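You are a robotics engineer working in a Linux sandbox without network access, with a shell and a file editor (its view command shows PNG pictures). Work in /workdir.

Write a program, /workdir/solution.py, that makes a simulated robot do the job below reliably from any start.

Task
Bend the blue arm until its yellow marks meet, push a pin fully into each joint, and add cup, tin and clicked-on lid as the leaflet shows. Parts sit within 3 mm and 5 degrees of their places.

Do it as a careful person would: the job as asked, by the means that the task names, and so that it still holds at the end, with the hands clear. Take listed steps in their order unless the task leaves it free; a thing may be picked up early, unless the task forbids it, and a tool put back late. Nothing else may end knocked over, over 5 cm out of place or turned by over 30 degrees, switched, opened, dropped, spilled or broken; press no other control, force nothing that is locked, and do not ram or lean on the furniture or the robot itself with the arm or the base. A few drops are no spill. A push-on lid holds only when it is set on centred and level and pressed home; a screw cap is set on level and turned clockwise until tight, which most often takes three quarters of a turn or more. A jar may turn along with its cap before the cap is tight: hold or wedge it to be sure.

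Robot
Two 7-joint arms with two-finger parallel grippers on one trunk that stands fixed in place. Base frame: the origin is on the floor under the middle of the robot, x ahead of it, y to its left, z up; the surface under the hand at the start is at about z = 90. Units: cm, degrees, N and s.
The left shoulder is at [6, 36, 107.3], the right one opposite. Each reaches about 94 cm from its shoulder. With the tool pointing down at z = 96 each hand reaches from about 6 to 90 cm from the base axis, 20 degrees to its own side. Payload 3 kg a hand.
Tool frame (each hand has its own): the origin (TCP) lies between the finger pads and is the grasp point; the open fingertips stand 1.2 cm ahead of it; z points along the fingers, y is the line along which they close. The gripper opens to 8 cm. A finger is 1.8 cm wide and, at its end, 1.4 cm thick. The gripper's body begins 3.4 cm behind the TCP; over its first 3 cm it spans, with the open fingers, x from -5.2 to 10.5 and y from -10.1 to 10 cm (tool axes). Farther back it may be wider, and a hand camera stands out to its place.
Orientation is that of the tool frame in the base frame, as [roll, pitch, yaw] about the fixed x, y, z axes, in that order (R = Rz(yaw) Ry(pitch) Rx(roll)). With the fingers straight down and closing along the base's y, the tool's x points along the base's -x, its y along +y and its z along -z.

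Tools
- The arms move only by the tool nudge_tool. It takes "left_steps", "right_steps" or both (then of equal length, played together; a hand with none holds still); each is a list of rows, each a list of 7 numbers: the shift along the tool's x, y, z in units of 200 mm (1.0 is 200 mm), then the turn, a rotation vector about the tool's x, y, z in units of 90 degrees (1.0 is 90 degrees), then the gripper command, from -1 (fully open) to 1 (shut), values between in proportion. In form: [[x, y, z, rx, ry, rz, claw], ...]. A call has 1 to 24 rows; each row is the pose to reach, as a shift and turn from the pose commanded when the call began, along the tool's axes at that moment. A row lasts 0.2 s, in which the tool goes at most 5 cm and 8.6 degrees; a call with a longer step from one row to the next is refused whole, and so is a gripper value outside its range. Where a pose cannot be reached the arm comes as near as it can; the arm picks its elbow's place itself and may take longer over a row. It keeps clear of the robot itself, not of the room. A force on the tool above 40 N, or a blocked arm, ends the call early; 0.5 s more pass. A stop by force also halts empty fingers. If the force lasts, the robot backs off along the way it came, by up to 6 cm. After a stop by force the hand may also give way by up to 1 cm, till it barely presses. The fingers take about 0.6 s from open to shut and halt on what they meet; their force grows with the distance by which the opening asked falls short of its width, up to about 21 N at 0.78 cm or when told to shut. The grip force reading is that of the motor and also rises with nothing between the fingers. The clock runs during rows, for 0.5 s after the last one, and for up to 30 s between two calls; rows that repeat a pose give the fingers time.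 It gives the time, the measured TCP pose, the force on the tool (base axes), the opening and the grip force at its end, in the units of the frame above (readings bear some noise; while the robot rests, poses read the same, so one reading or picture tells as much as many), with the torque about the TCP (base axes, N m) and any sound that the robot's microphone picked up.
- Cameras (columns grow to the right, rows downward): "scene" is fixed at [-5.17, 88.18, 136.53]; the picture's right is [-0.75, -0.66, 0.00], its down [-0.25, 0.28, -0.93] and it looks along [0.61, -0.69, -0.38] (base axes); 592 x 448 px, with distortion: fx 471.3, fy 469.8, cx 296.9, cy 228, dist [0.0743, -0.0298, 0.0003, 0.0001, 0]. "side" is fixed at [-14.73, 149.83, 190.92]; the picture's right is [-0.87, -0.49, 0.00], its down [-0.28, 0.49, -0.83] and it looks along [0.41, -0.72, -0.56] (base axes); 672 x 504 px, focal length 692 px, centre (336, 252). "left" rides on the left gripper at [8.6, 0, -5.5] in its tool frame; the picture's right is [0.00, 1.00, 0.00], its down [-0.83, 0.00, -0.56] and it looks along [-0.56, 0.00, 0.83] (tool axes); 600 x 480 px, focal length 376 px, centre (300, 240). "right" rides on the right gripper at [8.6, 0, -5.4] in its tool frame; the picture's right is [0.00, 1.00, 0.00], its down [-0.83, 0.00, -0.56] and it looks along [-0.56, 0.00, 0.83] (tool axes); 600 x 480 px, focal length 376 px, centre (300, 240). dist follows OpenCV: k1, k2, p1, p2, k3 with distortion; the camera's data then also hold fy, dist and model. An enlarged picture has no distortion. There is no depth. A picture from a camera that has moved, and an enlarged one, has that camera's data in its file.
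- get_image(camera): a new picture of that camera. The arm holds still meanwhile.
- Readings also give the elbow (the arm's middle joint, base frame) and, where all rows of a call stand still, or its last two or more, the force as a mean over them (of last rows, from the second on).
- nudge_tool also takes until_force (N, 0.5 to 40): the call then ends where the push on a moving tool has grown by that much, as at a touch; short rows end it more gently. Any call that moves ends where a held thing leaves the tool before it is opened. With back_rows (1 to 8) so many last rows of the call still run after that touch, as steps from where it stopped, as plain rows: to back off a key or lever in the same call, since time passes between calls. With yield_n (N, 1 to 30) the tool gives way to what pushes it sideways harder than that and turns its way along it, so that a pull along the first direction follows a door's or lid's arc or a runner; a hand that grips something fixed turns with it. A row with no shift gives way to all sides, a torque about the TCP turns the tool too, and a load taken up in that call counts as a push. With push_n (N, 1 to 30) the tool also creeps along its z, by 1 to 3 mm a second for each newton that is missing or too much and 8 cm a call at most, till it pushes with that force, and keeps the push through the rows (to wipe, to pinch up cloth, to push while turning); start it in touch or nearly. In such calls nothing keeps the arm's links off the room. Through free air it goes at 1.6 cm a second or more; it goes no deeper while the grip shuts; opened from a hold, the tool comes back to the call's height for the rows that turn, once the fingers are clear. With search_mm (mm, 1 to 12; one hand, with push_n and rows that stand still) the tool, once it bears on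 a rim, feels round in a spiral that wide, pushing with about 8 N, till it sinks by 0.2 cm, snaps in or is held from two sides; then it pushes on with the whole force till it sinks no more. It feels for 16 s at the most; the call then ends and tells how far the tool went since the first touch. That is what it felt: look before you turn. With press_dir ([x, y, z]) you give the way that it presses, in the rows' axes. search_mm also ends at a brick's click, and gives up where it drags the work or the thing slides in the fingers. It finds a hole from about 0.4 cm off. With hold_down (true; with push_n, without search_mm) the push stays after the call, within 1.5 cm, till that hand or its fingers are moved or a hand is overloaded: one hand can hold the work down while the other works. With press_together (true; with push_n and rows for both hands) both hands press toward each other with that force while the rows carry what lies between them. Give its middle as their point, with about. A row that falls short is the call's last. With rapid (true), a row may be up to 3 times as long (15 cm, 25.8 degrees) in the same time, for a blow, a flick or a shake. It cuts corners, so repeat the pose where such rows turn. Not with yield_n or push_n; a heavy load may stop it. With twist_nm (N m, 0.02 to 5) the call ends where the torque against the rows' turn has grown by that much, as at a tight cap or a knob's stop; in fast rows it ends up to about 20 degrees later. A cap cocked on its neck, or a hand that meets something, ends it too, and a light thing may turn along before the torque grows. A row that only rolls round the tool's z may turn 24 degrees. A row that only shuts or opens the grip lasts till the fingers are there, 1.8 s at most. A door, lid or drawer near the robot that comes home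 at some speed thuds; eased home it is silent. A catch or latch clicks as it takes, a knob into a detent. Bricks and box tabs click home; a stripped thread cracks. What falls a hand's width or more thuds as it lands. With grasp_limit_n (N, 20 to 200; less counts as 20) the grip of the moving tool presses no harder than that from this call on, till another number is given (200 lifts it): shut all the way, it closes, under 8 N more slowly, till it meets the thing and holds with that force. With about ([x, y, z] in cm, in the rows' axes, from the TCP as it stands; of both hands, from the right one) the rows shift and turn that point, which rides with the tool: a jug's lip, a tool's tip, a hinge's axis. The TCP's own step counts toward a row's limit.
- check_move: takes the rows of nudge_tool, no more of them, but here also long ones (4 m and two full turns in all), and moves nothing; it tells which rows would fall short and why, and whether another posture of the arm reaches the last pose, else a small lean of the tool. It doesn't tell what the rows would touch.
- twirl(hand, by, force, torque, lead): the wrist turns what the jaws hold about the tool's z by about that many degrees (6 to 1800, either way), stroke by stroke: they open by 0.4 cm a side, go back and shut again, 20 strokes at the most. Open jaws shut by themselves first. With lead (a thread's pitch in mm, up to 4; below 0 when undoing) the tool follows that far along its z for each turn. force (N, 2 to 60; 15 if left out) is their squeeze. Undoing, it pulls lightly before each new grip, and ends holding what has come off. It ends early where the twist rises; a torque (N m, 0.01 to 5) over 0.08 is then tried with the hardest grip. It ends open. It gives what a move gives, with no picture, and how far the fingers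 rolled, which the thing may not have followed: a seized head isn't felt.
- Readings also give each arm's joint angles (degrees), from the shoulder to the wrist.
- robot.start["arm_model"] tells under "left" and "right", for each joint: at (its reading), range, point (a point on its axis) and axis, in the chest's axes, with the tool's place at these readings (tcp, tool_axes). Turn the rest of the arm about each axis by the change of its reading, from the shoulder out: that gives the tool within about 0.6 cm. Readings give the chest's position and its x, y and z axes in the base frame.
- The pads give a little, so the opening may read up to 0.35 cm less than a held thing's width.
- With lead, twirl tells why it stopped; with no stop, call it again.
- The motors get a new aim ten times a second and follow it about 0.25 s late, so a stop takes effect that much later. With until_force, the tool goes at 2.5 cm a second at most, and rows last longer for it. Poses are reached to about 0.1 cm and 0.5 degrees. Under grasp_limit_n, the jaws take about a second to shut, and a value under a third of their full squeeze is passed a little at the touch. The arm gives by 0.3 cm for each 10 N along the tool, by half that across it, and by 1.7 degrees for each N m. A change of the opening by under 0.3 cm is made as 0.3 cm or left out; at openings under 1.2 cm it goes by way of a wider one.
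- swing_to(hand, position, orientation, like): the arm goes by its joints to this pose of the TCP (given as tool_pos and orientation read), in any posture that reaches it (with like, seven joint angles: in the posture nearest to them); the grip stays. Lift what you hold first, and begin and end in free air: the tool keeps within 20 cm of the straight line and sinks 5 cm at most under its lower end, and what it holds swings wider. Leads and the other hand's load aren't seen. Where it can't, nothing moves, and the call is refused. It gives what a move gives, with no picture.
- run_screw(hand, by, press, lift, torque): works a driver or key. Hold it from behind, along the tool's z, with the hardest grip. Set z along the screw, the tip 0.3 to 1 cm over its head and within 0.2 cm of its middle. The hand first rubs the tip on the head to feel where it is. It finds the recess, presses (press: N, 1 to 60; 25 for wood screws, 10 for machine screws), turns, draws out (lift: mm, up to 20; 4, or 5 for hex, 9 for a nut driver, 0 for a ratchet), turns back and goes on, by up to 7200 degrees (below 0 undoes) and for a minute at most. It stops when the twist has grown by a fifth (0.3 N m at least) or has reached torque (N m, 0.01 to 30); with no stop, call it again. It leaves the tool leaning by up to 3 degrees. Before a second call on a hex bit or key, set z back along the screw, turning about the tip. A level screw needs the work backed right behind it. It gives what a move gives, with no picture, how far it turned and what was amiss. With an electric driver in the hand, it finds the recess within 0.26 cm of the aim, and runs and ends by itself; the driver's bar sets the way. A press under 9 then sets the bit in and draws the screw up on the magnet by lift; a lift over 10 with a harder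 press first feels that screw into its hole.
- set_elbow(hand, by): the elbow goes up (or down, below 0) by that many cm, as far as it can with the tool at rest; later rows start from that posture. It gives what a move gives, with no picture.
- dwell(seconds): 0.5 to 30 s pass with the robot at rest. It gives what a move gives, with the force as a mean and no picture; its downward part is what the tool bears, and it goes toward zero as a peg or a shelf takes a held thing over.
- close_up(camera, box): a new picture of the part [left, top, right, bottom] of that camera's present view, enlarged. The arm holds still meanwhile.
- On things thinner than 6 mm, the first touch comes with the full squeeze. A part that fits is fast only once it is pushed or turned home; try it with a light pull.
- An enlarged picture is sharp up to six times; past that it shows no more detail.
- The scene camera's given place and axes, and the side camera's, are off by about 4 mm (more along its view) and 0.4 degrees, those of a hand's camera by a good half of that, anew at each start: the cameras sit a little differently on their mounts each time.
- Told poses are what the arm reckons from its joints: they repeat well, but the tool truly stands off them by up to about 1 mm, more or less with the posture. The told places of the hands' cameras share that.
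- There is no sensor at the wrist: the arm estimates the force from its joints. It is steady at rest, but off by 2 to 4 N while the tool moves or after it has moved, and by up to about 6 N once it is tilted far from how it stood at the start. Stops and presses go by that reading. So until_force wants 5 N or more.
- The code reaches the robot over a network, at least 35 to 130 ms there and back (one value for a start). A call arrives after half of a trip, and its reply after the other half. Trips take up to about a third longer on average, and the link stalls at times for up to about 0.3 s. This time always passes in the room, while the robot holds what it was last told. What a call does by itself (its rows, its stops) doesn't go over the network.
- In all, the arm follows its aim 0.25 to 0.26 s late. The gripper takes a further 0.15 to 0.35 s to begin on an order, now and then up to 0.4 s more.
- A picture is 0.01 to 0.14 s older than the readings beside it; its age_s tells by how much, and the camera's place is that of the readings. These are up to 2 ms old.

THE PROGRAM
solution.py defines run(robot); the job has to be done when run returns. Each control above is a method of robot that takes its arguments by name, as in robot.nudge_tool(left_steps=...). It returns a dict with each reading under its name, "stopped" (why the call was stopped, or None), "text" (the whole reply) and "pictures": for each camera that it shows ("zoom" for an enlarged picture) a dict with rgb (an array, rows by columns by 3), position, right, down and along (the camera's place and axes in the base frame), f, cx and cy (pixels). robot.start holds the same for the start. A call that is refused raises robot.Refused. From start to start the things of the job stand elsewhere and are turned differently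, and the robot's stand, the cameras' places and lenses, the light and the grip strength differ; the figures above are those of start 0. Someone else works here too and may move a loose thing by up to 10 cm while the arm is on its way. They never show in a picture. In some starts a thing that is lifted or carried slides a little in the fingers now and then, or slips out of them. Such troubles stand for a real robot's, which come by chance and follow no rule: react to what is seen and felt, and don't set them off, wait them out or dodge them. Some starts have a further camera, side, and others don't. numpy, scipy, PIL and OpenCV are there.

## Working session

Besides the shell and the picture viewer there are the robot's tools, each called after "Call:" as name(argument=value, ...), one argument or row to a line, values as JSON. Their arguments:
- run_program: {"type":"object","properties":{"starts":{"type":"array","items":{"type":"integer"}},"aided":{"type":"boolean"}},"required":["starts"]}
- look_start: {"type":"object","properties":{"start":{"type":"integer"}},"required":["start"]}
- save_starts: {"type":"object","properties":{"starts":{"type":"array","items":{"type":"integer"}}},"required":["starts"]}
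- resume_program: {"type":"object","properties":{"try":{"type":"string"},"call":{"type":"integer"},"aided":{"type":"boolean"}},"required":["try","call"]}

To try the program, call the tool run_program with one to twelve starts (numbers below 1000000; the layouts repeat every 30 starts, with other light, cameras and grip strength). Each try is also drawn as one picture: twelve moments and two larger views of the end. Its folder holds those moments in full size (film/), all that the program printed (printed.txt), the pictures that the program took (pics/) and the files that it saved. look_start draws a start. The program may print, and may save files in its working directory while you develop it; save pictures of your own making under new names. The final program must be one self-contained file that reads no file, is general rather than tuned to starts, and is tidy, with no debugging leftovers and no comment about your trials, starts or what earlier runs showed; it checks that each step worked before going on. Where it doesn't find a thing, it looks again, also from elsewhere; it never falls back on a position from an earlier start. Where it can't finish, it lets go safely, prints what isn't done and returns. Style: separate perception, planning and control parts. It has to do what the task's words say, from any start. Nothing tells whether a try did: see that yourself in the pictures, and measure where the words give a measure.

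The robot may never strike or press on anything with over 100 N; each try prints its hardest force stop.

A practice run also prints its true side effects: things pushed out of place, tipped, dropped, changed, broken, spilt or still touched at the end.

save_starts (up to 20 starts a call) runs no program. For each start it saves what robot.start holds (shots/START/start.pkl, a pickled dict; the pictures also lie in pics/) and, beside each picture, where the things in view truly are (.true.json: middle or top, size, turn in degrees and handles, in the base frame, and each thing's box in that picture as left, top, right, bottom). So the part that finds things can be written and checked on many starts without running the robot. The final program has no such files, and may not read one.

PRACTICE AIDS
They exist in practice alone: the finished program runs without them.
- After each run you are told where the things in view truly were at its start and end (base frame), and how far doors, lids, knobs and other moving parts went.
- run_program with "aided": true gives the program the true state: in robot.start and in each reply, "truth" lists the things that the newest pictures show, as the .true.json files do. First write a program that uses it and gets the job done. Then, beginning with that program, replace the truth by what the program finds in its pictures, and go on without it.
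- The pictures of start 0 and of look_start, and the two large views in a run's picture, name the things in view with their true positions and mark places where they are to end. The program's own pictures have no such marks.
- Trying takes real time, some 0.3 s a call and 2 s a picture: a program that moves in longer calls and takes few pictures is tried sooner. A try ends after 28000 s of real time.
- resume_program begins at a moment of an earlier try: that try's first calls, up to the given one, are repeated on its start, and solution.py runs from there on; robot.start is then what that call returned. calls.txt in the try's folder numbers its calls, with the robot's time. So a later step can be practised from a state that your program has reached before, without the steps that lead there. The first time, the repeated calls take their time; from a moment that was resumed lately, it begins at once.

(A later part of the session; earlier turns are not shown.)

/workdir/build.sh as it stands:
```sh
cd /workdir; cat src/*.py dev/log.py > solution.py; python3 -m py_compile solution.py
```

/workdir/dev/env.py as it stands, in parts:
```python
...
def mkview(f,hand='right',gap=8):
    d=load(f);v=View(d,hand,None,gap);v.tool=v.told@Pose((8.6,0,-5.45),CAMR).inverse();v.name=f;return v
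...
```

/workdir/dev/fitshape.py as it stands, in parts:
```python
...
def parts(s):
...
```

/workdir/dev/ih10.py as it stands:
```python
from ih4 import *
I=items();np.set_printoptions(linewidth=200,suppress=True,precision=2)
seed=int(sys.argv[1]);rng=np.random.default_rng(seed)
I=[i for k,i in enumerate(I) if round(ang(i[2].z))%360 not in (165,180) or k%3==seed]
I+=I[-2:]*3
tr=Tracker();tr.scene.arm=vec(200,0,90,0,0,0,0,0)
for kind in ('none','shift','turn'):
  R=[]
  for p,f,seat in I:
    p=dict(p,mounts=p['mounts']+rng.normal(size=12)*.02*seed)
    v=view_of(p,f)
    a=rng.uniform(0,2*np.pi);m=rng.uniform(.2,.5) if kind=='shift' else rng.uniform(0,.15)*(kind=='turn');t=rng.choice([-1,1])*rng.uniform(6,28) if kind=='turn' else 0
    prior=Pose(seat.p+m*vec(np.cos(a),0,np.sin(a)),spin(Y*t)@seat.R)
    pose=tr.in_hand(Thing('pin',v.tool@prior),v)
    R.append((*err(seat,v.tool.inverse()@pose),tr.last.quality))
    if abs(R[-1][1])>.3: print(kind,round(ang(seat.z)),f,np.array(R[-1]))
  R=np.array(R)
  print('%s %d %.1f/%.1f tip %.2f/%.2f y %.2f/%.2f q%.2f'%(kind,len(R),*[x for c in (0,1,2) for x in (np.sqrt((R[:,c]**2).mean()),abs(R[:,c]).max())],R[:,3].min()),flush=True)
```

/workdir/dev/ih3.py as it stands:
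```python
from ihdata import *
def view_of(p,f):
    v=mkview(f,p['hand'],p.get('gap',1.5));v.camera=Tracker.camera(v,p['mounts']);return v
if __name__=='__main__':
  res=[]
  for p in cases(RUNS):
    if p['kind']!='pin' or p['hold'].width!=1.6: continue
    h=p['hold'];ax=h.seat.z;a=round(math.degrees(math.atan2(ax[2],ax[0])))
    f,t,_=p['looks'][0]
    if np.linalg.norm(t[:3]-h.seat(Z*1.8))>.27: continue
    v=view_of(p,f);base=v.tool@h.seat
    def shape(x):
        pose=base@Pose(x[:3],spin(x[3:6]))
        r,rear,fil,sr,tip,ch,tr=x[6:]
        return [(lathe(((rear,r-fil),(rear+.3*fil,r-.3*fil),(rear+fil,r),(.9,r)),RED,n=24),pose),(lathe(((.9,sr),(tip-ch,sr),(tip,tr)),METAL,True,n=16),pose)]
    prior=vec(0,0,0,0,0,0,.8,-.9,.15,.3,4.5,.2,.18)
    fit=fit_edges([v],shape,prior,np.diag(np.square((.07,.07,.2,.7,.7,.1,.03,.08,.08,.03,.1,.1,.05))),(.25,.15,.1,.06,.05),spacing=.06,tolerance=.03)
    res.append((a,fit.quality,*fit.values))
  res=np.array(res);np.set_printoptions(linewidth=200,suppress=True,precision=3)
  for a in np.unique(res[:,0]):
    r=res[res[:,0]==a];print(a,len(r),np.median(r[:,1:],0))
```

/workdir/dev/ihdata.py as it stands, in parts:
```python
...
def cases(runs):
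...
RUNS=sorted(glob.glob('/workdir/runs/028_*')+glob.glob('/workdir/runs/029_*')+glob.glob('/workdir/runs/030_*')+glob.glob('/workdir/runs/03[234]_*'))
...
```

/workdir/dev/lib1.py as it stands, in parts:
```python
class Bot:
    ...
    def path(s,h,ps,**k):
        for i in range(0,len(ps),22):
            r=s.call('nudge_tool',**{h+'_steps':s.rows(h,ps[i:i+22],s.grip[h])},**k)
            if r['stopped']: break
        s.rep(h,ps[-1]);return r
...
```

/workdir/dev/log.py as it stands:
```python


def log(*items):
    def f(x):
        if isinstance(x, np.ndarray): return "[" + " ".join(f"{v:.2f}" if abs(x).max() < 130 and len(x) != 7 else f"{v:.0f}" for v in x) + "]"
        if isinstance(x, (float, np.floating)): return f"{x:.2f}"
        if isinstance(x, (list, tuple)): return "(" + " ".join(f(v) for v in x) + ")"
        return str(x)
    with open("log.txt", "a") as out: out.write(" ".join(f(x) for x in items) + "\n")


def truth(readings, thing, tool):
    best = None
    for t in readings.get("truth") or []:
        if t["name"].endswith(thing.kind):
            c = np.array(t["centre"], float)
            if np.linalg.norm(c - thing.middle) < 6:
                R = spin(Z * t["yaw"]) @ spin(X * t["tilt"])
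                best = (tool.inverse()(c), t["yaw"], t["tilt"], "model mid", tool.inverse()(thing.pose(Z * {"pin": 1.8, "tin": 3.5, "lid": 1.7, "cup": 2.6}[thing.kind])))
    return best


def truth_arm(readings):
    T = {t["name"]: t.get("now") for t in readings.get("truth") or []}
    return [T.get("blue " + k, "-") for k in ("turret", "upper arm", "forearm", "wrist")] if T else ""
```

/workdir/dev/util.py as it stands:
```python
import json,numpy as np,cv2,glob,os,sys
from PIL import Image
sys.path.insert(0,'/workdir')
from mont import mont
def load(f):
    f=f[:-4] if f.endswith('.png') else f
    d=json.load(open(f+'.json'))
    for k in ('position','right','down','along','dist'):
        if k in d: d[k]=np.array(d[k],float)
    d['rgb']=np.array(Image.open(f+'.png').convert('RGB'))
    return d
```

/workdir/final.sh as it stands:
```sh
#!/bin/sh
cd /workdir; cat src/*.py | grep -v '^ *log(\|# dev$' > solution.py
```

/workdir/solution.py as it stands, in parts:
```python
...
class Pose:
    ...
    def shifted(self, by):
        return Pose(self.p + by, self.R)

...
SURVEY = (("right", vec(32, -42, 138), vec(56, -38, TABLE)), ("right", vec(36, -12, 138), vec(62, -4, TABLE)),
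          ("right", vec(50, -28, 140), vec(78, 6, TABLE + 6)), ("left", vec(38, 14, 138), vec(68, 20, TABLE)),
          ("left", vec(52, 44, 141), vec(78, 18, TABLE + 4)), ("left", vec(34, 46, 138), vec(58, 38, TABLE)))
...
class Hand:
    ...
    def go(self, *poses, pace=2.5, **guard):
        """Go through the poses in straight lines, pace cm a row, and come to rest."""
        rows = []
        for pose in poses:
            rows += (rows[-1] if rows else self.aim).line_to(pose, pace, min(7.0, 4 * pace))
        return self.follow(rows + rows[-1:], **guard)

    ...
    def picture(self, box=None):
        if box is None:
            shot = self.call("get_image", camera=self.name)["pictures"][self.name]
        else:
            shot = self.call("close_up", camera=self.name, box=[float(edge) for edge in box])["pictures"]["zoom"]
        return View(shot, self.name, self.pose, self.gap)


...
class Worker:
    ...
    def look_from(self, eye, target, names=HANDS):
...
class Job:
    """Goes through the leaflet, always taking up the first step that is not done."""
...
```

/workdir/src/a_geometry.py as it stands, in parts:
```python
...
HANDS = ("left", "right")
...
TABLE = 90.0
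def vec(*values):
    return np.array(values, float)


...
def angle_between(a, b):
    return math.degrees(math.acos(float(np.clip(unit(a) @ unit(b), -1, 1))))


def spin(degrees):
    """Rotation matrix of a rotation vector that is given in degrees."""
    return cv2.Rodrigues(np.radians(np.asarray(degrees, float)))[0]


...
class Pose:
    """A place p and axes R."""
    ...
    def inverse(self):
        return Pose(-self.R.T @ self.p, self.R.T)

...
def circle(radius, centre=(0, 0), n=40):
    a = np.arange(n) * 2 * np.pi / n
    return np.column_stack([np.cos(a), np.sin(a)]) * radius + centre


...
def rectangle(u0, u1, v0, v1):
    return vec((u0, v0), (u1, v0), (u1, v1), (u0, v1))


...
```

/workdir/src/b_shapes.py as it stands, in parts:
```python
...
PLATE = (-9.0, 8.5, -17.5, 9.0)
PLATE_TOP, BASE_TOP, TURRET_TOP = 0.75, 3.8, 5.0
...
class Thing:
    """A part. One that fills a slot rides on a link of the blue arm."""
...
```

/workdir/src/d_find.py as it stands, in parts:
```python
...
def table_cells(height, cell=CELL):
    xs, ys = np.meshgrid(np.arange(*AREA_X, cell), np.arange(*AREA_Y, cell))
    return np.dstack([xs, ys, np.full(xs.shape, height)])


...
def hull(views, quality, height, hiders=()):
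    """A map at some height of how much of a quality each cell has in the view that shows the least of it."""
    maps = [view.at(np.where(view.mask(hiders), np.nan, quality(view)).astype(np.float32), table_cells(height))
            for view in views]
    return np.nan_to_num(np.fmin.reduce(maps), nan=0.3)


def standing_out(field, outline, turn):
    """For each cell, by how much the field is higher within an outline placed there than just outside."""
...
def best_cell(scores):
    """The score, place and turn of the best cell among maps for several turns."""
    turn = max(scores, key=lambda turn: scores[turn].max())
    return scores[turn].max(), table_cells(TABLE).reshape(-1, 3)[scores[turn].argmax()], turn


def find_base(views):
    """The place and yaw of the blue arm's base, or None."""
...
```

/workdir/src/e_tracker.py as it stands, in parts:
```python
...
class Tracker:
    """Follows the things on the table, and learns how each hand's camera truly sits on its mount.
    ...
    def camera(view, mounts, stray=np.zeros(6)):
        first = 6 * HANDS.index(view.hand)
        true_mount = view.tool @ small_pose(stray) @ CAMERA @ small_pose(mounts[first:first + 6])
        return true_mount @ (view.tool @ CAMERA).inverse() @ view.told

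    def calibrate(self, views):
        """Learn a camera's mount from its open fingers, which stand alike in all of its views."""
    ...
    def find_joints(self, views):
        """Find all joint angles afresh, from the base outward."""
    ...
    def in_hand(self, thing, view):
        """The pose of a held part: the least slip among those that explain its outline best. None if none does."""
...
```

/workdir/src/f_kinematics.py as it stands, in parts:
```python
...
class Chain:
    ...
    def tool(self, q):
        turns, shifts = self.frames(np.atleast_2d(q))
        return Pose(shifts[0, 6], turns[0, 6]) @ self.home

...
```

```bash
cd /workdir; cat src/c_edges.py; sed -n 60,120p src/d_parts.py; cat src/d_find.py
```

```text
# --------------------------------------------------------------------------
# Perception: pictures, and fitting shapes to the edges in them
# --------------------------------------------------------------------------


class View:
    """A picture of a hand's camera, with the tool's pose and the fingers' opening."""

    def __init__(self, picture, hand, tool, gap):
        self.hand, self.tool, self.gap = hand, tool, gap
        self.rgb = picture["rgb"].astype(np.float32)
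        self.f = float(picture["f"])
        self.centre = vec(picture["cx"] - 0.5, picture["cy"] - 0.5)
        self.size = vec(self.rgb.shape[1], self.rgb.shape[0])
        told = np.column_stack([picture["right"], picture["down"], picture["along"]])
        self.told = Pose(picture["position"], Rotation.from_matrix(told).as_matrix())
        self.camera = self.told
        self.shows_arm = False

    def project(self, points, camera=None):
        camera = camera or self.camera
        local = (np.asarray(points) - camera.p) @ camera.R
        return self.f * local[..., :2] / np.maximum(local[..., 2:], 0.1) + self.centre

    def rays(self, pixels):
        flat = (np.asarray(pixels, float) - self.centre) / self.f
        return np.concatenate([flat, np.ones(flat.shape[:-1] + (1,))], -1) @ self.camera.R.T

    def on_level(self, pixels, height):
        rays = self.rays(pixels)
        return self.camera.p + rays * (height - self.camera.p[2]) / np.minimum(rays[..., 2:], -1e-3)

    def inside(self, pixels, margin=2):
        return ((pixels > margin) & (pixels < self.size - 1 - margin)).all(-1)

    def sample(self, pixels, image=None):
        """The image at an array of pixels of shape (m, n, 2)."""
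        grid = np.ascontiguousarray(pixels, np.float32)
        return cv2.remap(self.rgb if image is None else image, grid, None, cv2.INTER_LINEAR,
                         borderMode=cv2.BORDER_REPLICATE)

    def fingers(self):
        return [] if self.gap is None else [(solid, self.tool) for solid in finger_solids(self.gap, 0.15)]

    def mask(self, placed):
        """The pixels that the fingers and the placed solids cover."""
        covered = np.zeros(self.rgb.shape[:2], np.uint8)
        for item, pose in self.fingers() + list(placed):
            corners = pose(item.corners)
            if ((corners - self.camera.p) @ self.camera.z).max() > 1:
                outline = cv2.convexHull(np.clip(self.project(corners), -3e4, 3e4).round().astype(np.int32))
                cv2.fillConvexPoly(covered, outline, 1)
        return cv2.dilate(covered, np.ones((3, 3))) > 0

    def at(self, image, points):
        """The image's values at an array of points of shape (m, n, 3); NaN outside the picture."""
        pixels = self.project(points)
        return np.where(self.inside(pixels, 0), self.sample(pixels, image), np.nan)

    def sees(self, points, others=()):
        """Which points lie in the picture and are hidden neither by fingers nor by the others."""
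        rays = points - self.camera.p
        depth = first_hit(self.fingers() + list(others), self.camera.p, rays)[0]
        return self.inside(self.project(points)) & (depth > 1 - 0.2 / np.linalg.norm(rays, axis=1))

    def shows(self, thing, others, share):
        """Whether all of a thing lies in the picture, and that share of it in plain sight."""
        skin = thing.skin()
        return self.inside(self.project(skin)).all() and self.sees(skin, others).mean() > share


def tinted(rgb, tint):
    return np.log(rgb + 8.0) @ np.asarray(tint, np.float32)


def first_hit(placed, eye, rays):
    """For each ray, how far along it the first of the placed solids is, and that one's number."""
    depth = np.full((len(placed) + 1, len(rays)), np.inf)
    for i, (item, pose) in enumerate(placed):
        if isinstance(item, Solid):
            depth[i] = item.hit((eye - pose.p) @ pose.R, rays @ pose.R)
    return depth.min(0), depth.argmin(0)


def corners_of(placed):
    return np.vstack([pose(item.corners) for item, pose in placed])


class Edges:
    """Points on the edges of placed shapes that a view should show, and where it does show them."""

    def __init__(self, view, placed, others=(), spacing=0.4):
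        self.view = view
        eye = view.camera.p
        ends, share, pieces, owner, first = [], [], [], [], 0
        for i, (item, pose) in enumerate(placed):
            if item.tint is not None:
                pairs = item.edges((eye - pose.p) @ pose.R)
                length = np.linalg.norm(item.corners[pairs[:, 0]] - item.corners[pairs[:, 1]], axis=1)
                count = np.ceil(length / (spacing if isinstance(item, Solid) else spacing / 2)).astype(int)
                ends.append(np.repeat(pairs, count, 0) + first)
                share += [(np.arange(c) + 0.5) / c for c in count]
                pieces.append(np.repeat(count, count))
                owner.append(np.full(count.sum(), i))
            first += len(item.corners)
        self.ends, self.owner = np.vstack(ends), np.concatenate(owner)
        self.share = np.concatenate(share + [np.zeros(0)])[:, None]
        corners = corners_of(placed)
        self.pixels = view.project(self.points(corners))
        along = view.project(corners[self.ends[:, 1]]) - view.project(corners[self.ends[:, 0]])
        self.lengths = np.linalg.norm(along, axis=1) / np.concatenate(pieces)
        normals = unit(np.column_stack([along[:, 1], -along[:, 0]]))
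        middles = view.project(np.array([pose(item.middle) for item, pose in placed]))[self.owner]
        self.normals = normals * np.sign((normals * (self.pixels - middles)).sum(1))[:, None]
        self.tints = np.array([item.tint or METAL for item, _ in placed], np.float32)[self.owner]
        self.depth = (self.points(corners) - eye) @ view.camera.z
        self.keep(view.inside(self.pixels, 4) & (self.depth > 3))
        self.keep(view.sees(self.points(corners), list(placed) + list(others)))
        beyond = view.rays(self.pixels + self.normals * (0.08 * view.f / self.depth)[:, None])
        blockers = list(placed) + view.fingers()
        depth, behind = first_hit(blockers, eye, beyond)
        kinds = [item.tint for item, _ in placed] + [None] * len(view.fingers())
        alike = np.array([isinstance(placed[o][0], Solid) and not placed[o][0].creases
                          and kinds[o] == kinds[b] for o, b in zip(self.owner, behind)], bool)
        self.keep(np.isinf(depth) | (~alike & (depth > self.depth - 0.5)))
        self.found = np.zeros(len(self.pixels), bool)
        self.seen = self.pixels

    def keep(self, chosen):
        for name in ("ends", "share", "owner", "pixels", "lengths", "normals", "tints", "depth"):
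            setattr(self, name, getattr(self, name)[chosen])

    def points(self, corners):
        return corners[self.ends[:, 0]] * (1 - self.share) + corners[self.ends[:, 1]] * self.share

    def search(self, reach):
        """Look for each edge up to reach (cm) to either side of where it is expected."""
        if not len(self.pixels):
            return self
        view = self.view
        span = max(2.5, reach * view.f / np.median(self.depth))
        step = max(0.5, span / 24)
        pad = max(3, round(2.0 * max(1.0, view.f / 800) / step))
        half = math.ceil(span / step) + pad
        offsets = np.arange(-half, half + 1) * step
        grid = self.pixels[:, None] + offsets[:, None] * self.normals[:, None]
        across = (self.normals @ vec((0, 1), (-1, 0)))[:, None]
        colours = sum(view.sample(grid + across * k) for k in (-1.5, -0.5, 0.5, 1.5)) / 4
        logs = np.log(colours + 8.0)
        sums = np.cumsum(np.pad(logs, ((0, 0), (1, 0), (0, 0))), 1)
        k = np.arange(pad, len(offsets) - pad)
        jump = ((sums[:, k] - sums[:, k - pad]) - (sums[:, k + 1 + pad] - sums[:, k + 1])) / pad
        bare = ~self.tints.any(1)
        strength = np.where(bare[:, None], 1.5 * np.abs(jump).mean(2), np.einsum("mkc,mc->mk", jump, self.tints))
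        score = np.sqrt(np.maximum(strength, 0)) * np.exp(-0.5 * (offsets[k] / (1.2 * span)) ** 2)
        best = score.argmax(1)
        rows = np.arange(len(best))
        window = colours[rows[:, None], k[best][:, None] + np.arange(-pad, pad + 1)]
        change = window[:, 0] - window[:, -1]
        slope = np.maximum(-np.einsum("mkc,mc->mk", np.diff(window, axis=1), change), 0) ** 2
        fine = (slope * (np.arange(-pad, pad) + 0.5)).sum(1) / np.maximum(slope.sum(1), 1e-9)
        self.found = (strength[rows, best] > 0.07) & (best > 0) & (best < len(k) - 1)
        self.seen = self.pixels + self.normals * (offsets[k[best]] + fine * step)[:, None]
        return self

    def misfit(self, corners, camera):
        """How far (cm) each edge point lies from the edge that was found for it."""
        off = ((self.view.project(self.points(corners), camera) - self.seen) * self.normals).sum(1)
        return off * self.depth / self.view.f


class Fit:
    """The result of fit_edges: values, their covariance, and the number, length and share of edges that agree."""

    def __init__(self, values, covariance, edges, agree):
        self.values, self.covariance, self.edges, self.agree = values, covariance, edges, agree
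        self.count = int(sum(a.sum() for a in agree))
        self.length = sum(e.lengths[a].sum() for e, a in zip(edges, agree))
        self.quality = self.count / max(1, sum(len(a) for a in agree))

    def by_group(self, sizes):
        """For consecutive groups of so many shapes: how many edge points show, and which share of them agrees."""
        group = np.repeat(np.arange(len(sizes)), sizes)[np.concatenate([edges.owner for edges in self.edges])]
        shown = np.bincount(group, minlength=len(sizes))
        return shown, np.bincount(group, np.concatenate(self.agree), len(sizes)) / np.maximum(shown, 1)


def fit_edges(views, shape, prior, covariance, reaches, camera=None, others=(), spacing=0.4, tolerance=0.06):
    """Move shape(values) until its edges lie on those in the views.

    camera(values, number) gives a view's camera where that is being estimated too.
    """
    values = np.array(prior, float)
    stiffness = np.linalg.inv(covariance)
    camera = camera or (lambda _, i: views[i].camera)

    def misfits(v):
        corners = corners_of(shape(v))
        return [e.misfit(corners, camera(v, i)) for i, e in enumerate(edges)]

    for reach in reaches:
        for i, view in enumerate(views):
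            view.camera = camera(values, i)
        edges = [Edges(view, shape(values), others, spacing).search(reach) for view in views]
        found = np.concatenate([e.found for e in edges])
        noise = np.concatenate([np.maximum(0.025, 0.4 * e.depth / e.view.f)
                                * math.sqrt(max(1.0, len(e.depth) / 30)) for e in edges])
        start = np.concatenate(misfits(values))
        slopes = np.column_stack([(np.concatenate(misfits(values + 1e-3 * d)) - start) / 1e-3
                                  for d in np.eye(len(values))])
        change = np.zeros(len(values))
        for scale in (1.0, 0.5, 0.3, 0.2, 0.2):
            off = start + slopes @ change
            weight = found / noise ** 2 / (1 + (off / max(0.04, scale * reach)) ** 2) ** 2
            normal = slopes.T @ (weight[:, None] * slopes) + stiffness
            change = -np.linalg.solve(normal, slopes.T @ (weight * start) + stiffness @ (values - prior))
        values = values + change
    for i, view in enumerate(views):
        view.camera = camera(values, i)
    agree = [e.found & (np.abs(off) < np.maximum(tolerance, 0.9 * e.depth / e.view.f))
             for e, off in zip(edges, misfits(values))]
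    return Fit(values, np.linalg.inv(normal), edges, agree)
            edges = Edges(view, Thing(kind, pose_at(pixel)).placed(), others, 0.5)
            if len(edges.pixels) > 8:
                across = sum(view.sample(edges.pixels + shifts[:, None], slope) * edges.normals[:, i:i + 1]
                             for i, slope in enumerate(slopes))
                strength = np.where(edges.tints.any(1), -(across * edges.tints).sum(2), np.abs(across.mean(2)))
                scores = np.tanh(strength / 0.1).sum(1) / (len(edges.pixels) + 8)
                found.append((scores.max(), pose_at(pixel + shifts[scores.argmax()])))
    return [pose for _, pose in sorted(found, key=lambda match: -match[0])]


def distinct(poses):
    """Those of the poses whose axes differ well from all before them."""
    kept = []
    for pose in poses:
        if all(angle_between(pose.z, other.z) > 30 for other in kept):
            kept.append(pose)
    return kept


def fit_part(kind, guess, views, others, spread, frame=np.eye(3), reaches=(0.5, 0.25, 0.12), close=False, spacing=0.3):
    """A part's pose near a guess, and the fit. spread holds the shifts and turns to expect in a frame."""
    pivot = guess(Z * EYE_CATCHER[kind][0])

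    def pose_of(values):
        turn = spin(frame @ values[3:])
        return Pose(pivot + frame @ values[:3] + turn @ (guess.p - pivot), turn @ guess.R)

    def shape(values):
        return list(zip((CLOSE_PARTS if close else PARTS)[kind], itertools.repeat(pose_of(values))))

    fit = fit_edges(views, shape, np.zeros(6), np.diag(np.square(spread)), reaches,
                    others=others, spacing=spacing, tolerance=0.07)
    return pose_of(fit.values), fit


def settled(kind, pose, scene):
    """The resting pose that is nearest to a pose. A part may lean where it lies on something."""
    rise = 90 - angle_between(pose.z, Z)
    rest, height = min(RESTS[kind], key=lambda rest: abs(rest[0] - rise))
    axis = pose.z if 5 < abs(rest - rise) < 20 else heading(azimuth(pose.z)) * polar(rest)[0] + Z * polar(rest)[1]
    return frame_on(np.append(pose.p[:2], scene.floor_at(pose.p) + height), axis)


def best_of(fits):
    return max(fits, key=lambda pair: pair[1].count * pair[1].quality)


def fit_resting(kind, guess, views, scene, others):
    """A resting pose near a guess. A pin's shaft is tried at several angles, as its gleam and shadow mislead."""
    lying = abs(guess.z[2]) < 0.95
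    spread = (0.6, 0.6, 0.02) + ((1.5, 1.5, 15) if lying else (0.2, 0.2, 0.2))
    pose, fit = fit_part(kind, settled(kind, guess, scene), views, others, spread)
    if kind == "pin" and lying and fit.quality < 0.9:
        turned = [Pose(pose.p, spin(Z * turn) @ pose.R) for turn in (-12, -6, 6, 12)]
        pose, fit = best_of([(pose, fit)] + [fit_part(kind, other, views, others, spread, reaches=(0.15, 0.1))
                                             for other in turned])
    return settled(kind, pose, scene), fit


# --------------------------------------------------------------------------
# Perception: finding the blue arm, the pin holder and the leaflet
# --------------------------------------------------------------------------

# The part of the table that is searched, and the size of a cell in its maps.
AREA_X, AREA_Y, CELL = (26.0, 95.0), (-75.0, 75.0), 0.5


def table_cells(height, cell=CELL):
    xs, ys = np.meshgrid(np.arange(*AREA_X, cell), np.arange(*AREA_Y, cell))
    return np.dstack([xs, ys, np.full(xs.shape, height)])


def blueness(view):
    return np.clip((tinted(view.rgb, BLUE) - 0.2) / 0.3, 0, 1)


def darkness(view):
    light = tinted(view.rgb, (0, 0, 1))
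    return np.clip((np.percentile(light, 65) - light) / 0.8, 0, 1)


def hull(views, quality, height, hiders=()):
    """A map at some height of how much of a quality each cell has in the view that shows the least of it."""
    maps = [view.at(np.where(view.mask(hiders), np.nan, quality(view)).astype(np.float32), table_cells(height))
            for view in views]
    return np.nan_to_num(np.fmin.reduce(maps), nan=0.3)


def standing_out(field, outline, turn):
    """For each cell, by how much the field is higher within an outline placed there than just outside."""
    half = math.ceil((np.linalg.norm(outline, axis=1).max() + 2) / CELL)
    inner = np.zeros((2 * half + 1,) * 2, np.uint8)
    corners = outline @ spin(Z * turn)[:2, :2].T / CELL + half
    cv2.fillConvexPoly(inner, (16 * corners).round().astype(np.int32), 1, shift=4)
    outer = cv2.dilate(inner, np.ones((7, 7))) - inner
    inner -= cv2.erode(inner, np.ones((9, 9)))
    return cv2.filter2D(field.astype(np.float32), -1, inner / inner.sum() - outer / outer.sum())


def best_cell(scores):
    """The score, place and turn of the best cell among maps for several turns."""
    turn = max(scores, key=lambda turn: scores[turn].max())
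    return scores[turn].max(), table_cells(TABLE).reshape(-1, 3)[scores[turn].argmax()], turn


def find_base(views):
    """The place and yaw of the blue arm's base, or None."""
    disc = standing_out(hull(views, blueness, TABLE + BASE_TOP - 0.5), circle(7.4), 0)
    plate = hull(views, darkness, TABLE + PLATE_TOP / 2)
    score, place, yaw = best_cell({turn: 2 * disc + standing_out(plate, rectangle(*PLATE), turn)
                                   for turn in range(-180, 180, 3)})
    return np.append(place, yaw) if score > 1.0 else None


def find_angle(views, values, joint, others):
    """A joint's angle, tried from all over its range. The joints before it have to be known."""
    def link(angle):
        frame = link_poses(with_angle(values, joint, angle[0]))[joint + 1]
        return [(item, frame) for item in LINKS[joint + 1]]

    hiders = blue_arm(values, joint + 1) + list(others)
    fits = [fit_edges(views, link, [angle], np.eye(1) * 8.0 ** 2, (1.2, 0.6, 0.3), None, hiders, 0.6, 0.15)
            for angle in np.arange(*JOINT_RANGES[joint], 8.0) + 4]
    return max(fits, key=lambda fit: fit.count * fit.quality).values[0]


def find_holder(views, others):
    dark = hull(views, darkness, TABLE + 3, others)
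    score, place, turn = best_cell({turn: standing_out(dark, HOLDER.corners[:4, :2], turn)
                                    for turn in range(0, 180, 3)})
    return Pose(place, spin(Z * turn)) if score > 0.4 else None


def find_leaflet(views, others):
    """The leaflet's frame, or None. Its print is the same in several views where they meet its face."""
    prints = []
    for view in views:
        light = tinted(view.rgb, (0.5, 0.5, 0))
        detail = cv2.GaussianBlur(light, (0, 0), 3) - cv2.GaussianBlur(light, (0, 0), 10)
        covered = cv2.dilate(view.mask(others).astype(np.uint8), np.ones((15, 15)))
        prints.append(np.where(covered, np.nan, np.clip(detail / 0.1, -1, 1)).astype(np.float32))
    across, window = np.arange(-90.0, 90.0), np.ones(round(LEAFLET_WIDTH))

    def face(plane):
        frame = Pose(vec(0, 20, TABLE) + plane[0] * heading(plane[1]), spin(Z * plane[1]))
        sheet = frame(np.linspace(0.02, 0.9, 22)[:, None, None] * LEAFLET_RISE + across[:, None] * Y)
        return frame, np.array([view.at(image, sheet) for view, image in zip(views, prints)])

    def likeness(plane):
        seen = np.nan_to_num(face(plane)[1])
        return np.convolve((seen.sum(0) ** 2 - (seen ** 2).sum(0)).mean(0), window, "same")

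    plane = (0, 0)
    for distances, turns in ((np.arange(55, 100), range(-36, 37, 3)), ((-0.5, 0, 0.5), range(-2, 3))):
        plane = max(((plane[0] + d, plane[1] + t) for d in distances for t in turns),
                    key=lambda plane: likeness(plane).max())
    alike, (frame, seen) = likeness(plane), face(plane)
    printed = np.nansum(np.abs(seen) - 0.35, (0, 1)) / np.maximum(20, np.isfinite(seen).sum((0, 1)))
    middle = np.where(alike > 0.6 * alike.max(), np.convolve(printed, window, "same"), -np.inf).argmax()
    return frame.shifted(frame.R[:, 1] * across[middle]) if alike.max() > 8 else None
```

```bash
cd /workdir/dev; cat env.py; cat > ih11.py <<'E'
from ih3 import *
import time
rng=np.random.default_rng(0)
MID={"tin":3.5,"lid":1.7,"cup":2.6}
tr=Tracker();tr.scene.arm=vec(200,0,90,0,0,0,0,0)
for kind in sys.argv[1:]:
    R=[];t0=time.process_time()
    for p in cases(RUNS):
        if p['kind']!=kind: continue
        seat=p['hold'].seat;f,t,_=p['looks'][min(1,len(p['looks'])-1)]
        if t is None: continue
        for k in range(3):
            v=view_of(p,f)
            a=rng.uniform(0,2*np.pi);m=(0,rng.uniform(.2,.5),rng.uniform(0,.15))[k];turn=rng.choice([-1,1])*rng.uniform(5,20)*(k==2)
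            prior=Pose(m*vec(np.cos(a),0,np.sin(a)))@Pose(Z*.6,spin(Y*turn))@Pose(-Z*.6)@seat
            pose=tr.in_hand(Thing(kind,v.tool@prior),v)
            if pose is None: print('none',f,k,tr.last.quality);continue
            q=v.tool.inverse()@pose;d=q(Z*MID[kind])-t[:3]
            if abs(angle_between(pose.z,Z)-t[4])>5: print(f,k,m,turn,t,angle_between(pose.z,Z),tr.last.quality)
            R.append((k,angle_between(pose.z,Z)-t[4],np.hypot(d@np.cross(seat.z,Y),d[1]),d@seat.z,tr.last.quality))
    R=np.array(R)
    print(kind,len(R),'%.1fs'%((time.process_time()-t0)/len(R)),' | '.join('tilt %.1f/%.1f lat %.2f/%.2f ax %.2f/%.2f q%.2f'%(*[x for c in (1,2,3) for x in (np.sqrt((r[:,c]**2).mean()),abs(r[:,c]).max())],r[:,4].min()) for k in range(3) for r in [R[R[:,0]==k]]),flush=True)
E
export OMP_NUM_THREADS=1 OPENBLAS_NUM_THREADS=1
(timeout 560 python3 ih10.py 1 > /tmp/ih10.txt 2>&1 &) ; timeout 560 python3 ih11.py cup lid tin > /tmp/ih11.txt 2>&1; cat /tmp/ih11.txt /tmp/ih10.txt
```

```text
from util import *
import pickle
for f in sorted(glob.glob('/workdir/src/*.py')): exec(compile(open(f).read(),f,'exec'))
def start(s): return pickle.load(open(f'/workdir/shots/{s}/start.pkl','rb'))
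def chains(s):
    st=start(s);ch=Pose(st['chest position'],np.array(st['chest axes']).T)
    return {h:Chain(st['arm_model'][h],ch) for h in HANDS}
CAMR=np.column_stack([[0,1,0],unit([-0.8265,0,-0.5629]),unit([-0.5629,0,0.8265])])
def mkview(f,hand='right',gap=8):
    d=load(f);v=View(d,hand,None,gap);v.tool=v.told@Pose((8.6,0,-5.45),CAMR).inverse();v.name=f;return v
def draw(e,agree=None,k=1):
    im=np.clip(255*(e.view.rgb/255)**0.7,0,255).astype(np.uint8);im=cv2.resize(im,None,fx=k,fy=k,interpolation=cv2.INTER_CUBIC)
    for i,p in enumerate(e.pixels):
        c=(0,255,0) if agree is not None and agree[i] else (255,0,0)
        cv2.circle(im,tuple(int(round(a*16)) for a in (p+.5)*k-.5),12,c,-1,cv2.LINE_AA,4)
    return Image.fromarray(im)
def log(*a): pass
cup 60 2.4s tilt 0.3/0.6 lat 0.10/0.17 ax 0.13/0.25 q1.00 | tilt 0.3/0.7 lat 0.10/0.17 ax 0.13/0.25 q0.99 | tilt 0.3/0.7 lat 0.10/0.17 ax 0.13/0.25 q0.99
/workdir/runs/029_start34/pics/306_zoom.png 2 0.14880348428721674 -18.856180360627718 [-4.00e-02 -1.30e-01  1.79e+00  1.69e+02  1.00e+00] 6.8401852977745214 0.8177083333333334
lid 54 3.1s tilt 0.7/1.9 lat 0.09/0.19 ax 0.06/0.14 q0.90 | tilt 0.8/1.9 lat 0.10/0.20 ax 0.08/0.22 q0.85 | tilt 1.5/5.8 lat 0.09/0.20 ax 0.07/0.21 q0.82
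tin 54 4.1s tilt 0.4/1.1 lat 0.10/0.15 ax 0.16/0.29 q0.90 | tilt 0.5/1.1 lat 0.10/0.16 ax 0.15/0.28 q0.90 | tilt 0.4/0.8 lat 0.10/0.16 ax 0.16/0.28 q0.90
none 81 0.7/1.6 tip 0.07/0.20 y 0.06/0.16 q0.93
shift 81 0.9/3.4 tip 0.08/0.25 y 0.06/0.16 q0.93
```

```bash
cd /workdir; cat /tmp/ih10.txt; ls runs/036_start13/pics | head -30; head -30 runs/036_start13/calls.txt | cut -c1-200; cat src/g_move_looks.py; cat mont.py
```

```text
none 81 0.7/1.6 tip 0.07/0.20 y 0.06/0.16 q0.93
shift 81 0.9/3.4 tip 0.08/0.25 y 0.06/0.16 q0.93
000_left.json
000_left.png
000_right.json
000_right.png
000_scene.json
000_scene.png
000_side.json
000_side.png
007_right.json
007_right.png
009_right.json
009_right.png
011_right.json
011_right.png
016_left.json
016_left.png
019_left.json
019_left.png
021_left.json
021_left.png
027_right.json
027_right.png
030_right.json
030_right.png
032_right.json
032_right.png
036_left.json
036_left.png
038_left.json
038_left.png
1 1.2 s nudge_tool
2 2.8 s nudge_tool
3 4.4 s swing_to
4 6.8 s swing_to
5 8.0 s nudge_tool
6 8.1 s get_image
7 9.7 s swing_to
8 9.7 s get_image
9 11.5 s swing_to
10 11.6 s get_image
11 13.7 s swing_to
12 16.3 s swing_to
13 18.3 s nudge_tool
14 18.3 s get_image
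15 20.3 s swing_to
16 20.4 s get_image
17 22.6 s swing_to
18 22.7 s get_image
19 25.9 s nudge_tool
20 26.9 s nudge_tool
21 28.4 s swing_to
22 29.7 s swing_to
23 29.7 s get_image
24 31.6 s swing_to
25 31.6 s get_image
26 33.4 s swing_to
27 33.5 s get_image
28 35.6 s swing_to
29 37.4 s swing_to
30 37.4 s get_image


# --------------------------------------------------------------------------
# Planning: where to look from
# --------------------------------------------------------------------------

# What the hands keep out of until the things on the table have been found.
UNKNOWN = [(box(45, 110, -60, 70, TABLE, TABLE + 31), Pose())]
# The first looks, each as the hand, the camera's place and the point it aims at.
SURVEY = (("right", vec(32, -42, 138), vec(56, -38, TABLE)), ("right", vec(36, -12, 138), vec(62, -4, TABLE)),
          ("right", vec(50, -28, 140), vec(78, 6, TABLE + 6)), ("left", vec(38, 14, 138), vec(68, 20, TABLE)),
          ("left", vec(52, 44, 141), vec(78, 18, TABLE + 4)), ("left", vec(34, 46, 138), vec(58, 38, TABLE)))


def look_ways(eye, target, obstacles, hiders=()):
    """Poses of an open hand whose camera sees the target from near the given place."""
    frame, distance = axes_along(eye - target), np.linalg.norm(eye - target)
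    ways = []
    for tilt, turn in [(0, 0)] + list(itertools.product((12, 25, 40), range(0, 360, 60))):
        out = frame @ spin(heading(turn) * tilt) @ Z
        place = target + distance * out
        if first_hit(hiders, place, (target - place)[None])[0][0] > 1 - 1.0 / distance:
            for roll in range(-135, 181, 45):
                camera = Pose(place, axes(-out, Y if abs(out[1]) < 0.9 else X) @ spin(Z * roll))
                step = Step(camera @ CAMERA.inverse(), 8.0, obstacles, room=SWING_ROOM)
                ways.append(Way([step], tilt / 8 + abs(roll) / 200))
    return ways
import sys
from PIL import Image, ImageDraw
def mont(files,out,cols=3,scale=1.0,labels=None):
    ims=[Image.open(f).convert('RGB') if isinstance(f,str) else f for f in files]
    ims=[i.resize((int(i.width*scale),int(i.height*scale)),Image.LANCZOS) for i in ims]
    w=max(i.width for i in ims);h=max(i.height for i in ims)
    rows=(len(ims)+cols-1)//cols
    M=Image.new('RGB',(w*cols,h*rows))
    d=ImageDraw.Draw(M)
    for k,i in enumerate(ims):
        M.paste(i,((k%cols)*w,(k//cols)*h))
        l=labels[k] if labels else (files[k][-32:] if isinstance(files[k],str) else str(k))
        d.text(((k%cols)*w+3,(k//cols)*h+3),l,fill=(255,255,0))
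    M.save(out)
if __name__=='__main__':
    mont(sys.argv[4:],sys.argv[1],int(sys.argv[2]),float(sys.argv[3]))
```

```bash
cd /workdir; P=runs/036_start13/pics; python3 mont.py /tmp/m.png 3 0.6 $P/007_right.png $P/009_right.png $P/011_right.png $P/016_left.png $P/019_left.png $P/021_left.png; cd dev; cat > sv13.py <<'E'
from env import *
np.set_printoptions(linewidth=200,suppress=True,precision=2)
P='/workdir/runs/036_start13/pics/'
for names in (['007_right','009_right','011_right','016_left','019_left','021_left'],['027_right','030_right','032_right','036_left','038_left','040_left']):
    import os
    if not os.path.exists(P+names[-1]+'.png'): names[-1]=sorted(f[:-4] for f in os.listdir(P) if f.endswith('left.png') and f>'039')[0]
    views=[mkview(P+n+'.png',n.split('_')[1]) for n in names]
    tr=Tracker()
    for hand in HANDS: tr.calibrate([v for v in views if v.hand==hand])
    for v in views: v.camera=tr.camera(v,tr.mounts)
    base=find_base(views);print('base',base,tr.mounts)
    if base is None: continue
    tr.scene.arm=np.append(base,np.zeros(4))
    print(tr.find_joints(views),tr.last.values[:8],tr.last.quality,tr.last.count,tr.last.parts)
E
python3 sv13.py
```

```text
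base [59.   8.5 90.   0. ] [ 0.07  0.06  0.22  0.06 -0.1  -0.31 -0.08 -0.    0.3   0.03 -0.05 -0.18]
True [ 58.67   8.34  89.96  -0.18  30.05  29.76 -59.82  45.09] 0.9204771371769384 2778 (array([1415,  294,  566,  346,  397]), array([0.97, 0.85, 0.94, 0.87, 0.81]))
base [59.   8.5 90.   0. ] [ 0.07  0.06  0.22  0.05 -0.1  -0.29 -0.09 -0.    0.31  0.03 -0.04 -0.18]
True [ 58.68   8.34  89.96  -0.18  30.05  29.79 -59.87  45.18] 0.9100941252839987 2804 (array([1427,  295,  616,  335,  408]), array([0.97, 0.87, 0.93, 0.82, 0.76]))
```

View /tmp/m.png

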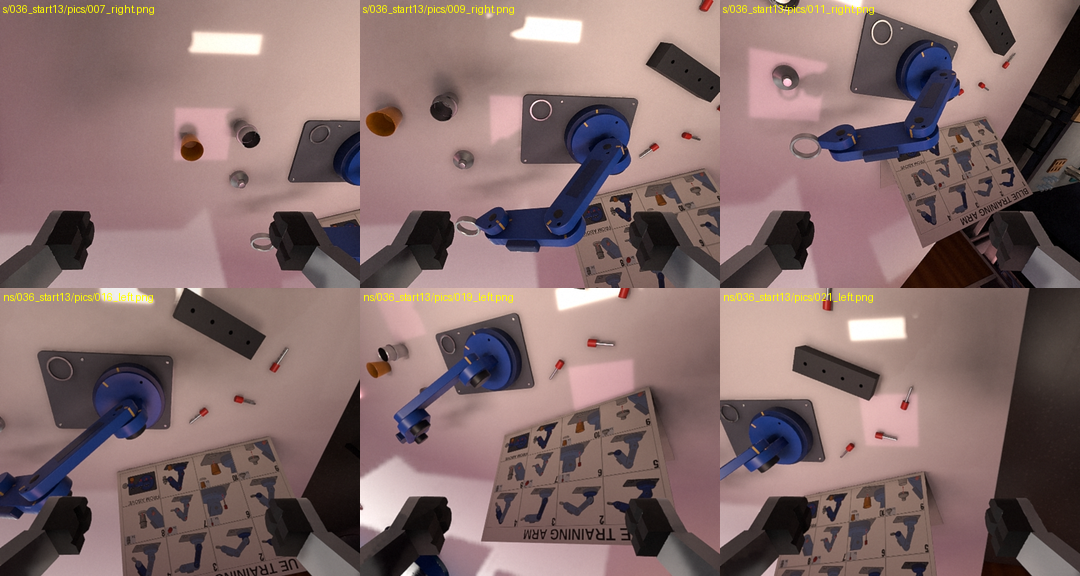

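```bash
cd /workdir/dev; cat /tmp/ih10.txt; cat ../runs/036_start13/pics/007_right.json; grep -n "^CAMERA" ../src/*.py; cat > sv13b.py <<'E'
from env import *
np.set_printoptions(linewidth=200,suppress=True,precision=2)
P='/workdir/runs/036_start13/pics/'
rng=np.random.default_rng(0)
names=['007_right','009_right','011_right','016_left','019_left','021_left']
for k in range(10):
    views=[mkview(P+n+'.png',n.split('_')[1]) for n in names]
    for v in views: v.tool=v.tool@Pose(rng.normal(size=3)*.03)
    tr=Tracker()
    for hand in HANDS: tr.calibrate([v for v in views if v.hand==hand])
    for v in views: v.camera=tr.camera(v,tr.mounts)
    base=find_base(views)
    if base is None: print(None);continue
    tr.scene.arm=np.append(base,np.zeros(4))
    print(base,tr.find_joints(views),tr.last.values[:8],'%.2f'%tr.last.quality,tr.last.count,tr.last.parts[1],flush=True)
E
OMP_NUM_THREADS=1 python3 sv13b.py
```

```text
none 81 0.7/1.6 tip 0.07/0.20 y 0.06/0.16 q0.93
shift 81 0.9/3.4 tip 0.08/0.25 y 0.06/0.16 q0.93
{"position": [32.06, -42.02, 138.07], "right": [-0.0294, 0.9974, 0.0657], "down": [0.8946, -0.0031, 0.4469], "along": [0.446, 0.0719, -0.8921], "f": 376.0, "cx": 300.0, "cy": 240.0, "age_s": 0.034}../src/b_shapes.py:208:CAMERA = Pose((8.6, 0, -5.45), axes(vec(-0.563, 0, 0.826), Y))
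[59.   8.5 90.   0. ] True [ 58.68   8.33  89.95  -0.2   30.05  29.74 -59.79  45.06] 0.92 2779 [0.97 0.85 0.94 0.87 0.8 ]
[59.   8.5 90.   0. ] True [ 58.68   8.33  89.96  -0.2   30.04  29.71 -59.78  45.07] 0.92 2781 [0.97 0.85 0.94 0.87 0.8 ]
[59.   8.5 90.   0. ] True [ 58.68   8.35  89.93  -0.19  30.06  29.75 -59.82  45.1 ] 0.92 2775 [0.97 0.85 0.94 0.87 0.8 ]
[59.   8.5 90.   0. ] True [ 58.7    8.36  89.96  -0.18  30.05  29.76 -59.81  45.08] 0.92 2817 [0.97 0.85 0.94 0.87 0.8 ]
[59.   8.5 90.   0. ] True [ 58.66   8.35  89.95  -0.19  30.05  29.78 -59.82  45.05] 0.92 2776 [0.97 0.85 0.94 0.87 0.8 ]
[59.   8.5 90.   0. ] True [ 58.7    8.34  89.96  -0.2   30.04  29.7  -59.78  45.08] 0.92 2775 [0.97 0.85 0.94 0.87 0.8 ]
[59.   8.5 90.   0. ] True [ 58.7    8.36  89.96  -0.15  30.04  29.77 -59.84  45.13] 0.92 2815 [0.97 0.85 0.94 0.87 0.8 ]
[59.   8.5 90.   0. ] True [ 58.69   8.37  89.96  -0.15  30.05  29.78 -59.85  45.13] 0.92 2812 [0.97 0.85 0.94 0.87 0.8 ]
[59.   8.5 90.   0. ] True [ 58.69   8.33  90.01  -0.19  30.04  29.75 -59.84  45.1 ] 0.92 2776 [0.97 0.85 0.94 0.87 0.8 ]
[59.   8.5 90.   0. ] True [ 58.67   8.36  89.93  -0.18  30.06  29.78 -59.82  45.08] 0.92 2777 [0.97 0.85 0.94 0.87 0.8 ]
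```

```bash
cd /workdir/dev; sed -i "s/for kind in ('none','shift','turn'):/for kind in sys.argv[2:]:/" ih10.py; OMP_NUM_THREADS=1 nohup python3 ih10.py 1 turn > /tmp/ih10t.txt 2>&1 &
cd /workdir; sh build.sh; cat >> solution.py <<'E'


def run(robot):
    import pickle
    job = Job(robot)
    w = job.worker
    for hand in w.mover.hands.values():
        hand.go(hand.pose.shifted(Z * max(0, 130 - hand.pose.p[2])), pace=4)
    views = [w.look_from(eye, target, [name]).picture() for name, eye, target in SURVEY]
    pickle.dump([(v.hand, v.tool.p, v.tool.R, v.gap, v.told.p, v.told.R, v.rgb.astype(np.uint8), v.f, v.centre) for v in views], open("views.pkl", "wb"))
    tr = w.tracker
    for hand in HANDS: tr.calibrate([v for v in views if v.hand == hand])
    for v in views: v.camera = tr.camera(v, tr.mounts)
    base = find_base(views); print(base, tr.mounts, [v.gap for v in views])
    tr.scene.arm = np.append(base, np.zeros(4))
    print(tr.find_joints(views), tr.last.values[:8], tr.last.quality, tr.last.count, tr.last.parts)
E
```

```text
(no output)
```

Call:
resume_program(
  try="036_start13",
  call=0,
)

```text
refused: call: 1 to 381 in that try
```

Call:
resume_program(
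  try="036_start13",
  call=2,
)

```text
start 13: the program crashed; ended at 25 s after 18 calls; force stops 0; side effects: none; picture: runs/037_start13/film.png
truly, at the start (base frame, cm): red locking pin middle [49.3, 40.3, 90.8], turned 68.0 degrees; red locking pin middle [29.0, 26.1, 90.8], turned 73.0 degrees; red locking pin middle [63.3, 24.1, 90.8], turned -135.0 degrees; red locking pin middle [59.0, 34.8, 90.8], turned -14.0 degrees; small shaker tin middle [51.4, -24.1, 93.5], turned 176.0 degrees; small orange cup middle [55.0, -35.8, 92.6], turned 128.0 degrees; small shaker lid middle [65.8, -22.4, 91.7], turned 55.0 degrees; blue wrist middle [70.9, -15.6, 105.1], turned to 45.0 degrees (shut -45.0, open 75.0); blue forearm middle [69.1, -7.6, 108.7], turned to -60.0 degrees (shut -90.0, open 15.0); blue upper arm middle [60.6, 2.4, 105.8], turned to 30.0 degrees (shut -30.0, open 45.0); pin holder middle [43.2, 25.8, 92.0], turned -113.0 degrees; blue turret middle [59.0, 8.8, 96.9], turned to 30.0 degrees (shut -45.0, open 60.0); leaflet middle [84.2, 26.3, 103.3], turned -73.0 degrees
truly, at the end (base frame, cm): red locking pin middle [49.3, 40.3, 90.8], turned 68.0 degrees; red locking pin middle [29.0, 26.1, 90.8], turned 73.0 degrees; red locking pin middle [63.3, 24.1, 90.8], turned -135.0 degrees; red locking pin middle [59.0, 34.8, 90.8], turned -14.0 degrees; small shaker tin middle [51.4, -24.1, 93.5], turned 176.0 degrees; small orange cup middle [55.0, -35.8, 92.6], turned 128.0 degrees; small shaker lid middle [65.8, -22.4, 91.7], turned 55.0 degrees; pin holder middle [43.2, 25.8, 92.0], turned -113.0 degrees
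truly, parts that move: blue wrist turns from -45 (shut) to 75 (open) degrees: 45 at the start, 45 to 45 on the way, 45 at the end; blue forearm turns from -90 (shut) to 15 (open) degrees: -60 at the start, -60 to -60 on the way, -60 at the end; blue upper arm turns from -30 (shut) to 45 (open) degrees: 30 at the start, 30 to 30 on the way, 30 at the end; blue turret turns from -45 (shut) to 60 (open) degrees: 30 at the start, 30 to 30 on the way, 30 at the end
None [ 0.12758464  0.01256098  0.18338899 -0.00508178 -0.08058395 -0.31645151
 -0.05052503 -0.08919983  0.31556603  0.10761408 -0.03437532 -0.21289067] [7.99, 7.99, 7.99, 7.99, 7.99, 7.99]
Traceback (most recent call last):
  File "solution.py", line 2637, in run
    print(tr.find_joints(views), tr.last.values[:8], tr.last.quality, tr.last.count, tr.last.parts)
          ~~~~~~~~~~~~~~^^^^^^^
  File "solution.py", line 1000, in find_joints
    arm, covariance = self.scene.arm - self.offset, self.covariance.copy()
                      ~~~~~~~~~~~~~~~^~~~~~~~~~~~~
ValueError: operands could not be broadcast together with shapes (5,) (8,)
```

```bash
cd /workdir; sh final.sh; cd dev; cat > sv14.py <<'E'
from env import *
import os
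np.set_printoptions(linewidth=200,suppress=True,precision=2)
def sc(views):
    disc = standing_out(hull(views, blueness, TABLE + BASE_TOP - 0.5), circle(7.4), 0)
    plate = hull(views, darkness, TABLE + PLATE_TOP / 2)
    S={turn: 2 * disc + standing_out(plate, rectangle(*PLATE), turn) for turn in range(-180, 180, 3)}
    score, place, yaw = best_cell(S)
    M=np.max(list(S.values()),0);far=np.linalg.norm(table_cells(TABLE)-place,axis=2)>6
    k=S[yaw].argmax()
    return '%.2f disc %.2f next %.2f'%(score,disc.ravel()[k],M[far].max()),place,yaw
for d in sorted(glob.glob('/workdir/runs/03[3-6]_*'))+sorted(glob.glob('/workdir/runs/02[89]_*')):
    fs=[f for f in sorted(os.listdir(d+'/pics')) if f.endswith(('left.png','right.png')) and not f.startswith('000')][:6]
    if len(fs)<6 or int(fs[0][:3])>15: continue
    views=[mkview(d+'/pics/'+f,f[4:-4]) for f in fs]
    print(d[-12:],*sc(views),flush=True)
E
OMP_NUM_THREADS=1 python3 sv14.py
```

```text
/035_start30 1.51 disc 0.59 next 0.45 [58.5 18.  90. ] 0
/036_start12 0.96 disc 0.33 next 0.47 [59.  13.5 90. ] 0
/036_start13 0.99 disc 0.35 next 0.44 [59.   8.5 90. ] 0
/036_start14 1.05 disc 0.41 next 0.48 [59.  3. 90.] 0
/036_start15 1.16 disc 0.41 next 0.47 [58.5 18.  90. ] 0
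/036_start16 1.38 disc 0.51 next 0.42 [63.5 13.  90. ] 0
/036_start17 1.20 disc 0.48 next 0.45 [58.5 -1.5 90. ] 0
s/028_start0 1.53 disc 0.62 next 0.44 [58.5 18.5 90. ] 0
s/028_start5 1.32 disc 0.57 next 0.38 [58.5 -2.  90. ] 0
s/028_start6 1.48 disc 0.61 next 0.38 [63.5 -1.5 90. ] 0
s/028_start7 1.47 disc 0.59 next 0.44 [63.5  3.5 90. ] 0
/029_start30 1.49 disc 0.59 next 0.45 [58.5 18.  90. ] 0
/029_start32 1.21 disc 0.44 next 0.45 [64.  8. 90.] 0
/029_start33 1.46 disc 0.58 next 0.43 [64.   3.5 90. ] 0
/029_start34 1.38 disc 0.51 next 0.44 [63.5 24.  90. ] 0
/029_start38 1.35 disc 0.52 next 0.44 [58.5 13.5 90. ] 0
/029_start39 1.16 disc 0.39 next 0.52 [59.  18.5 90. ] 0
/029_start40 1.34 disc 0.55 next 0.42 [59.  -1.5 90. ] 0
/029_start41 1.25 disc 0.55 next 0.39 [58.5  3.5 90. ] 0
```

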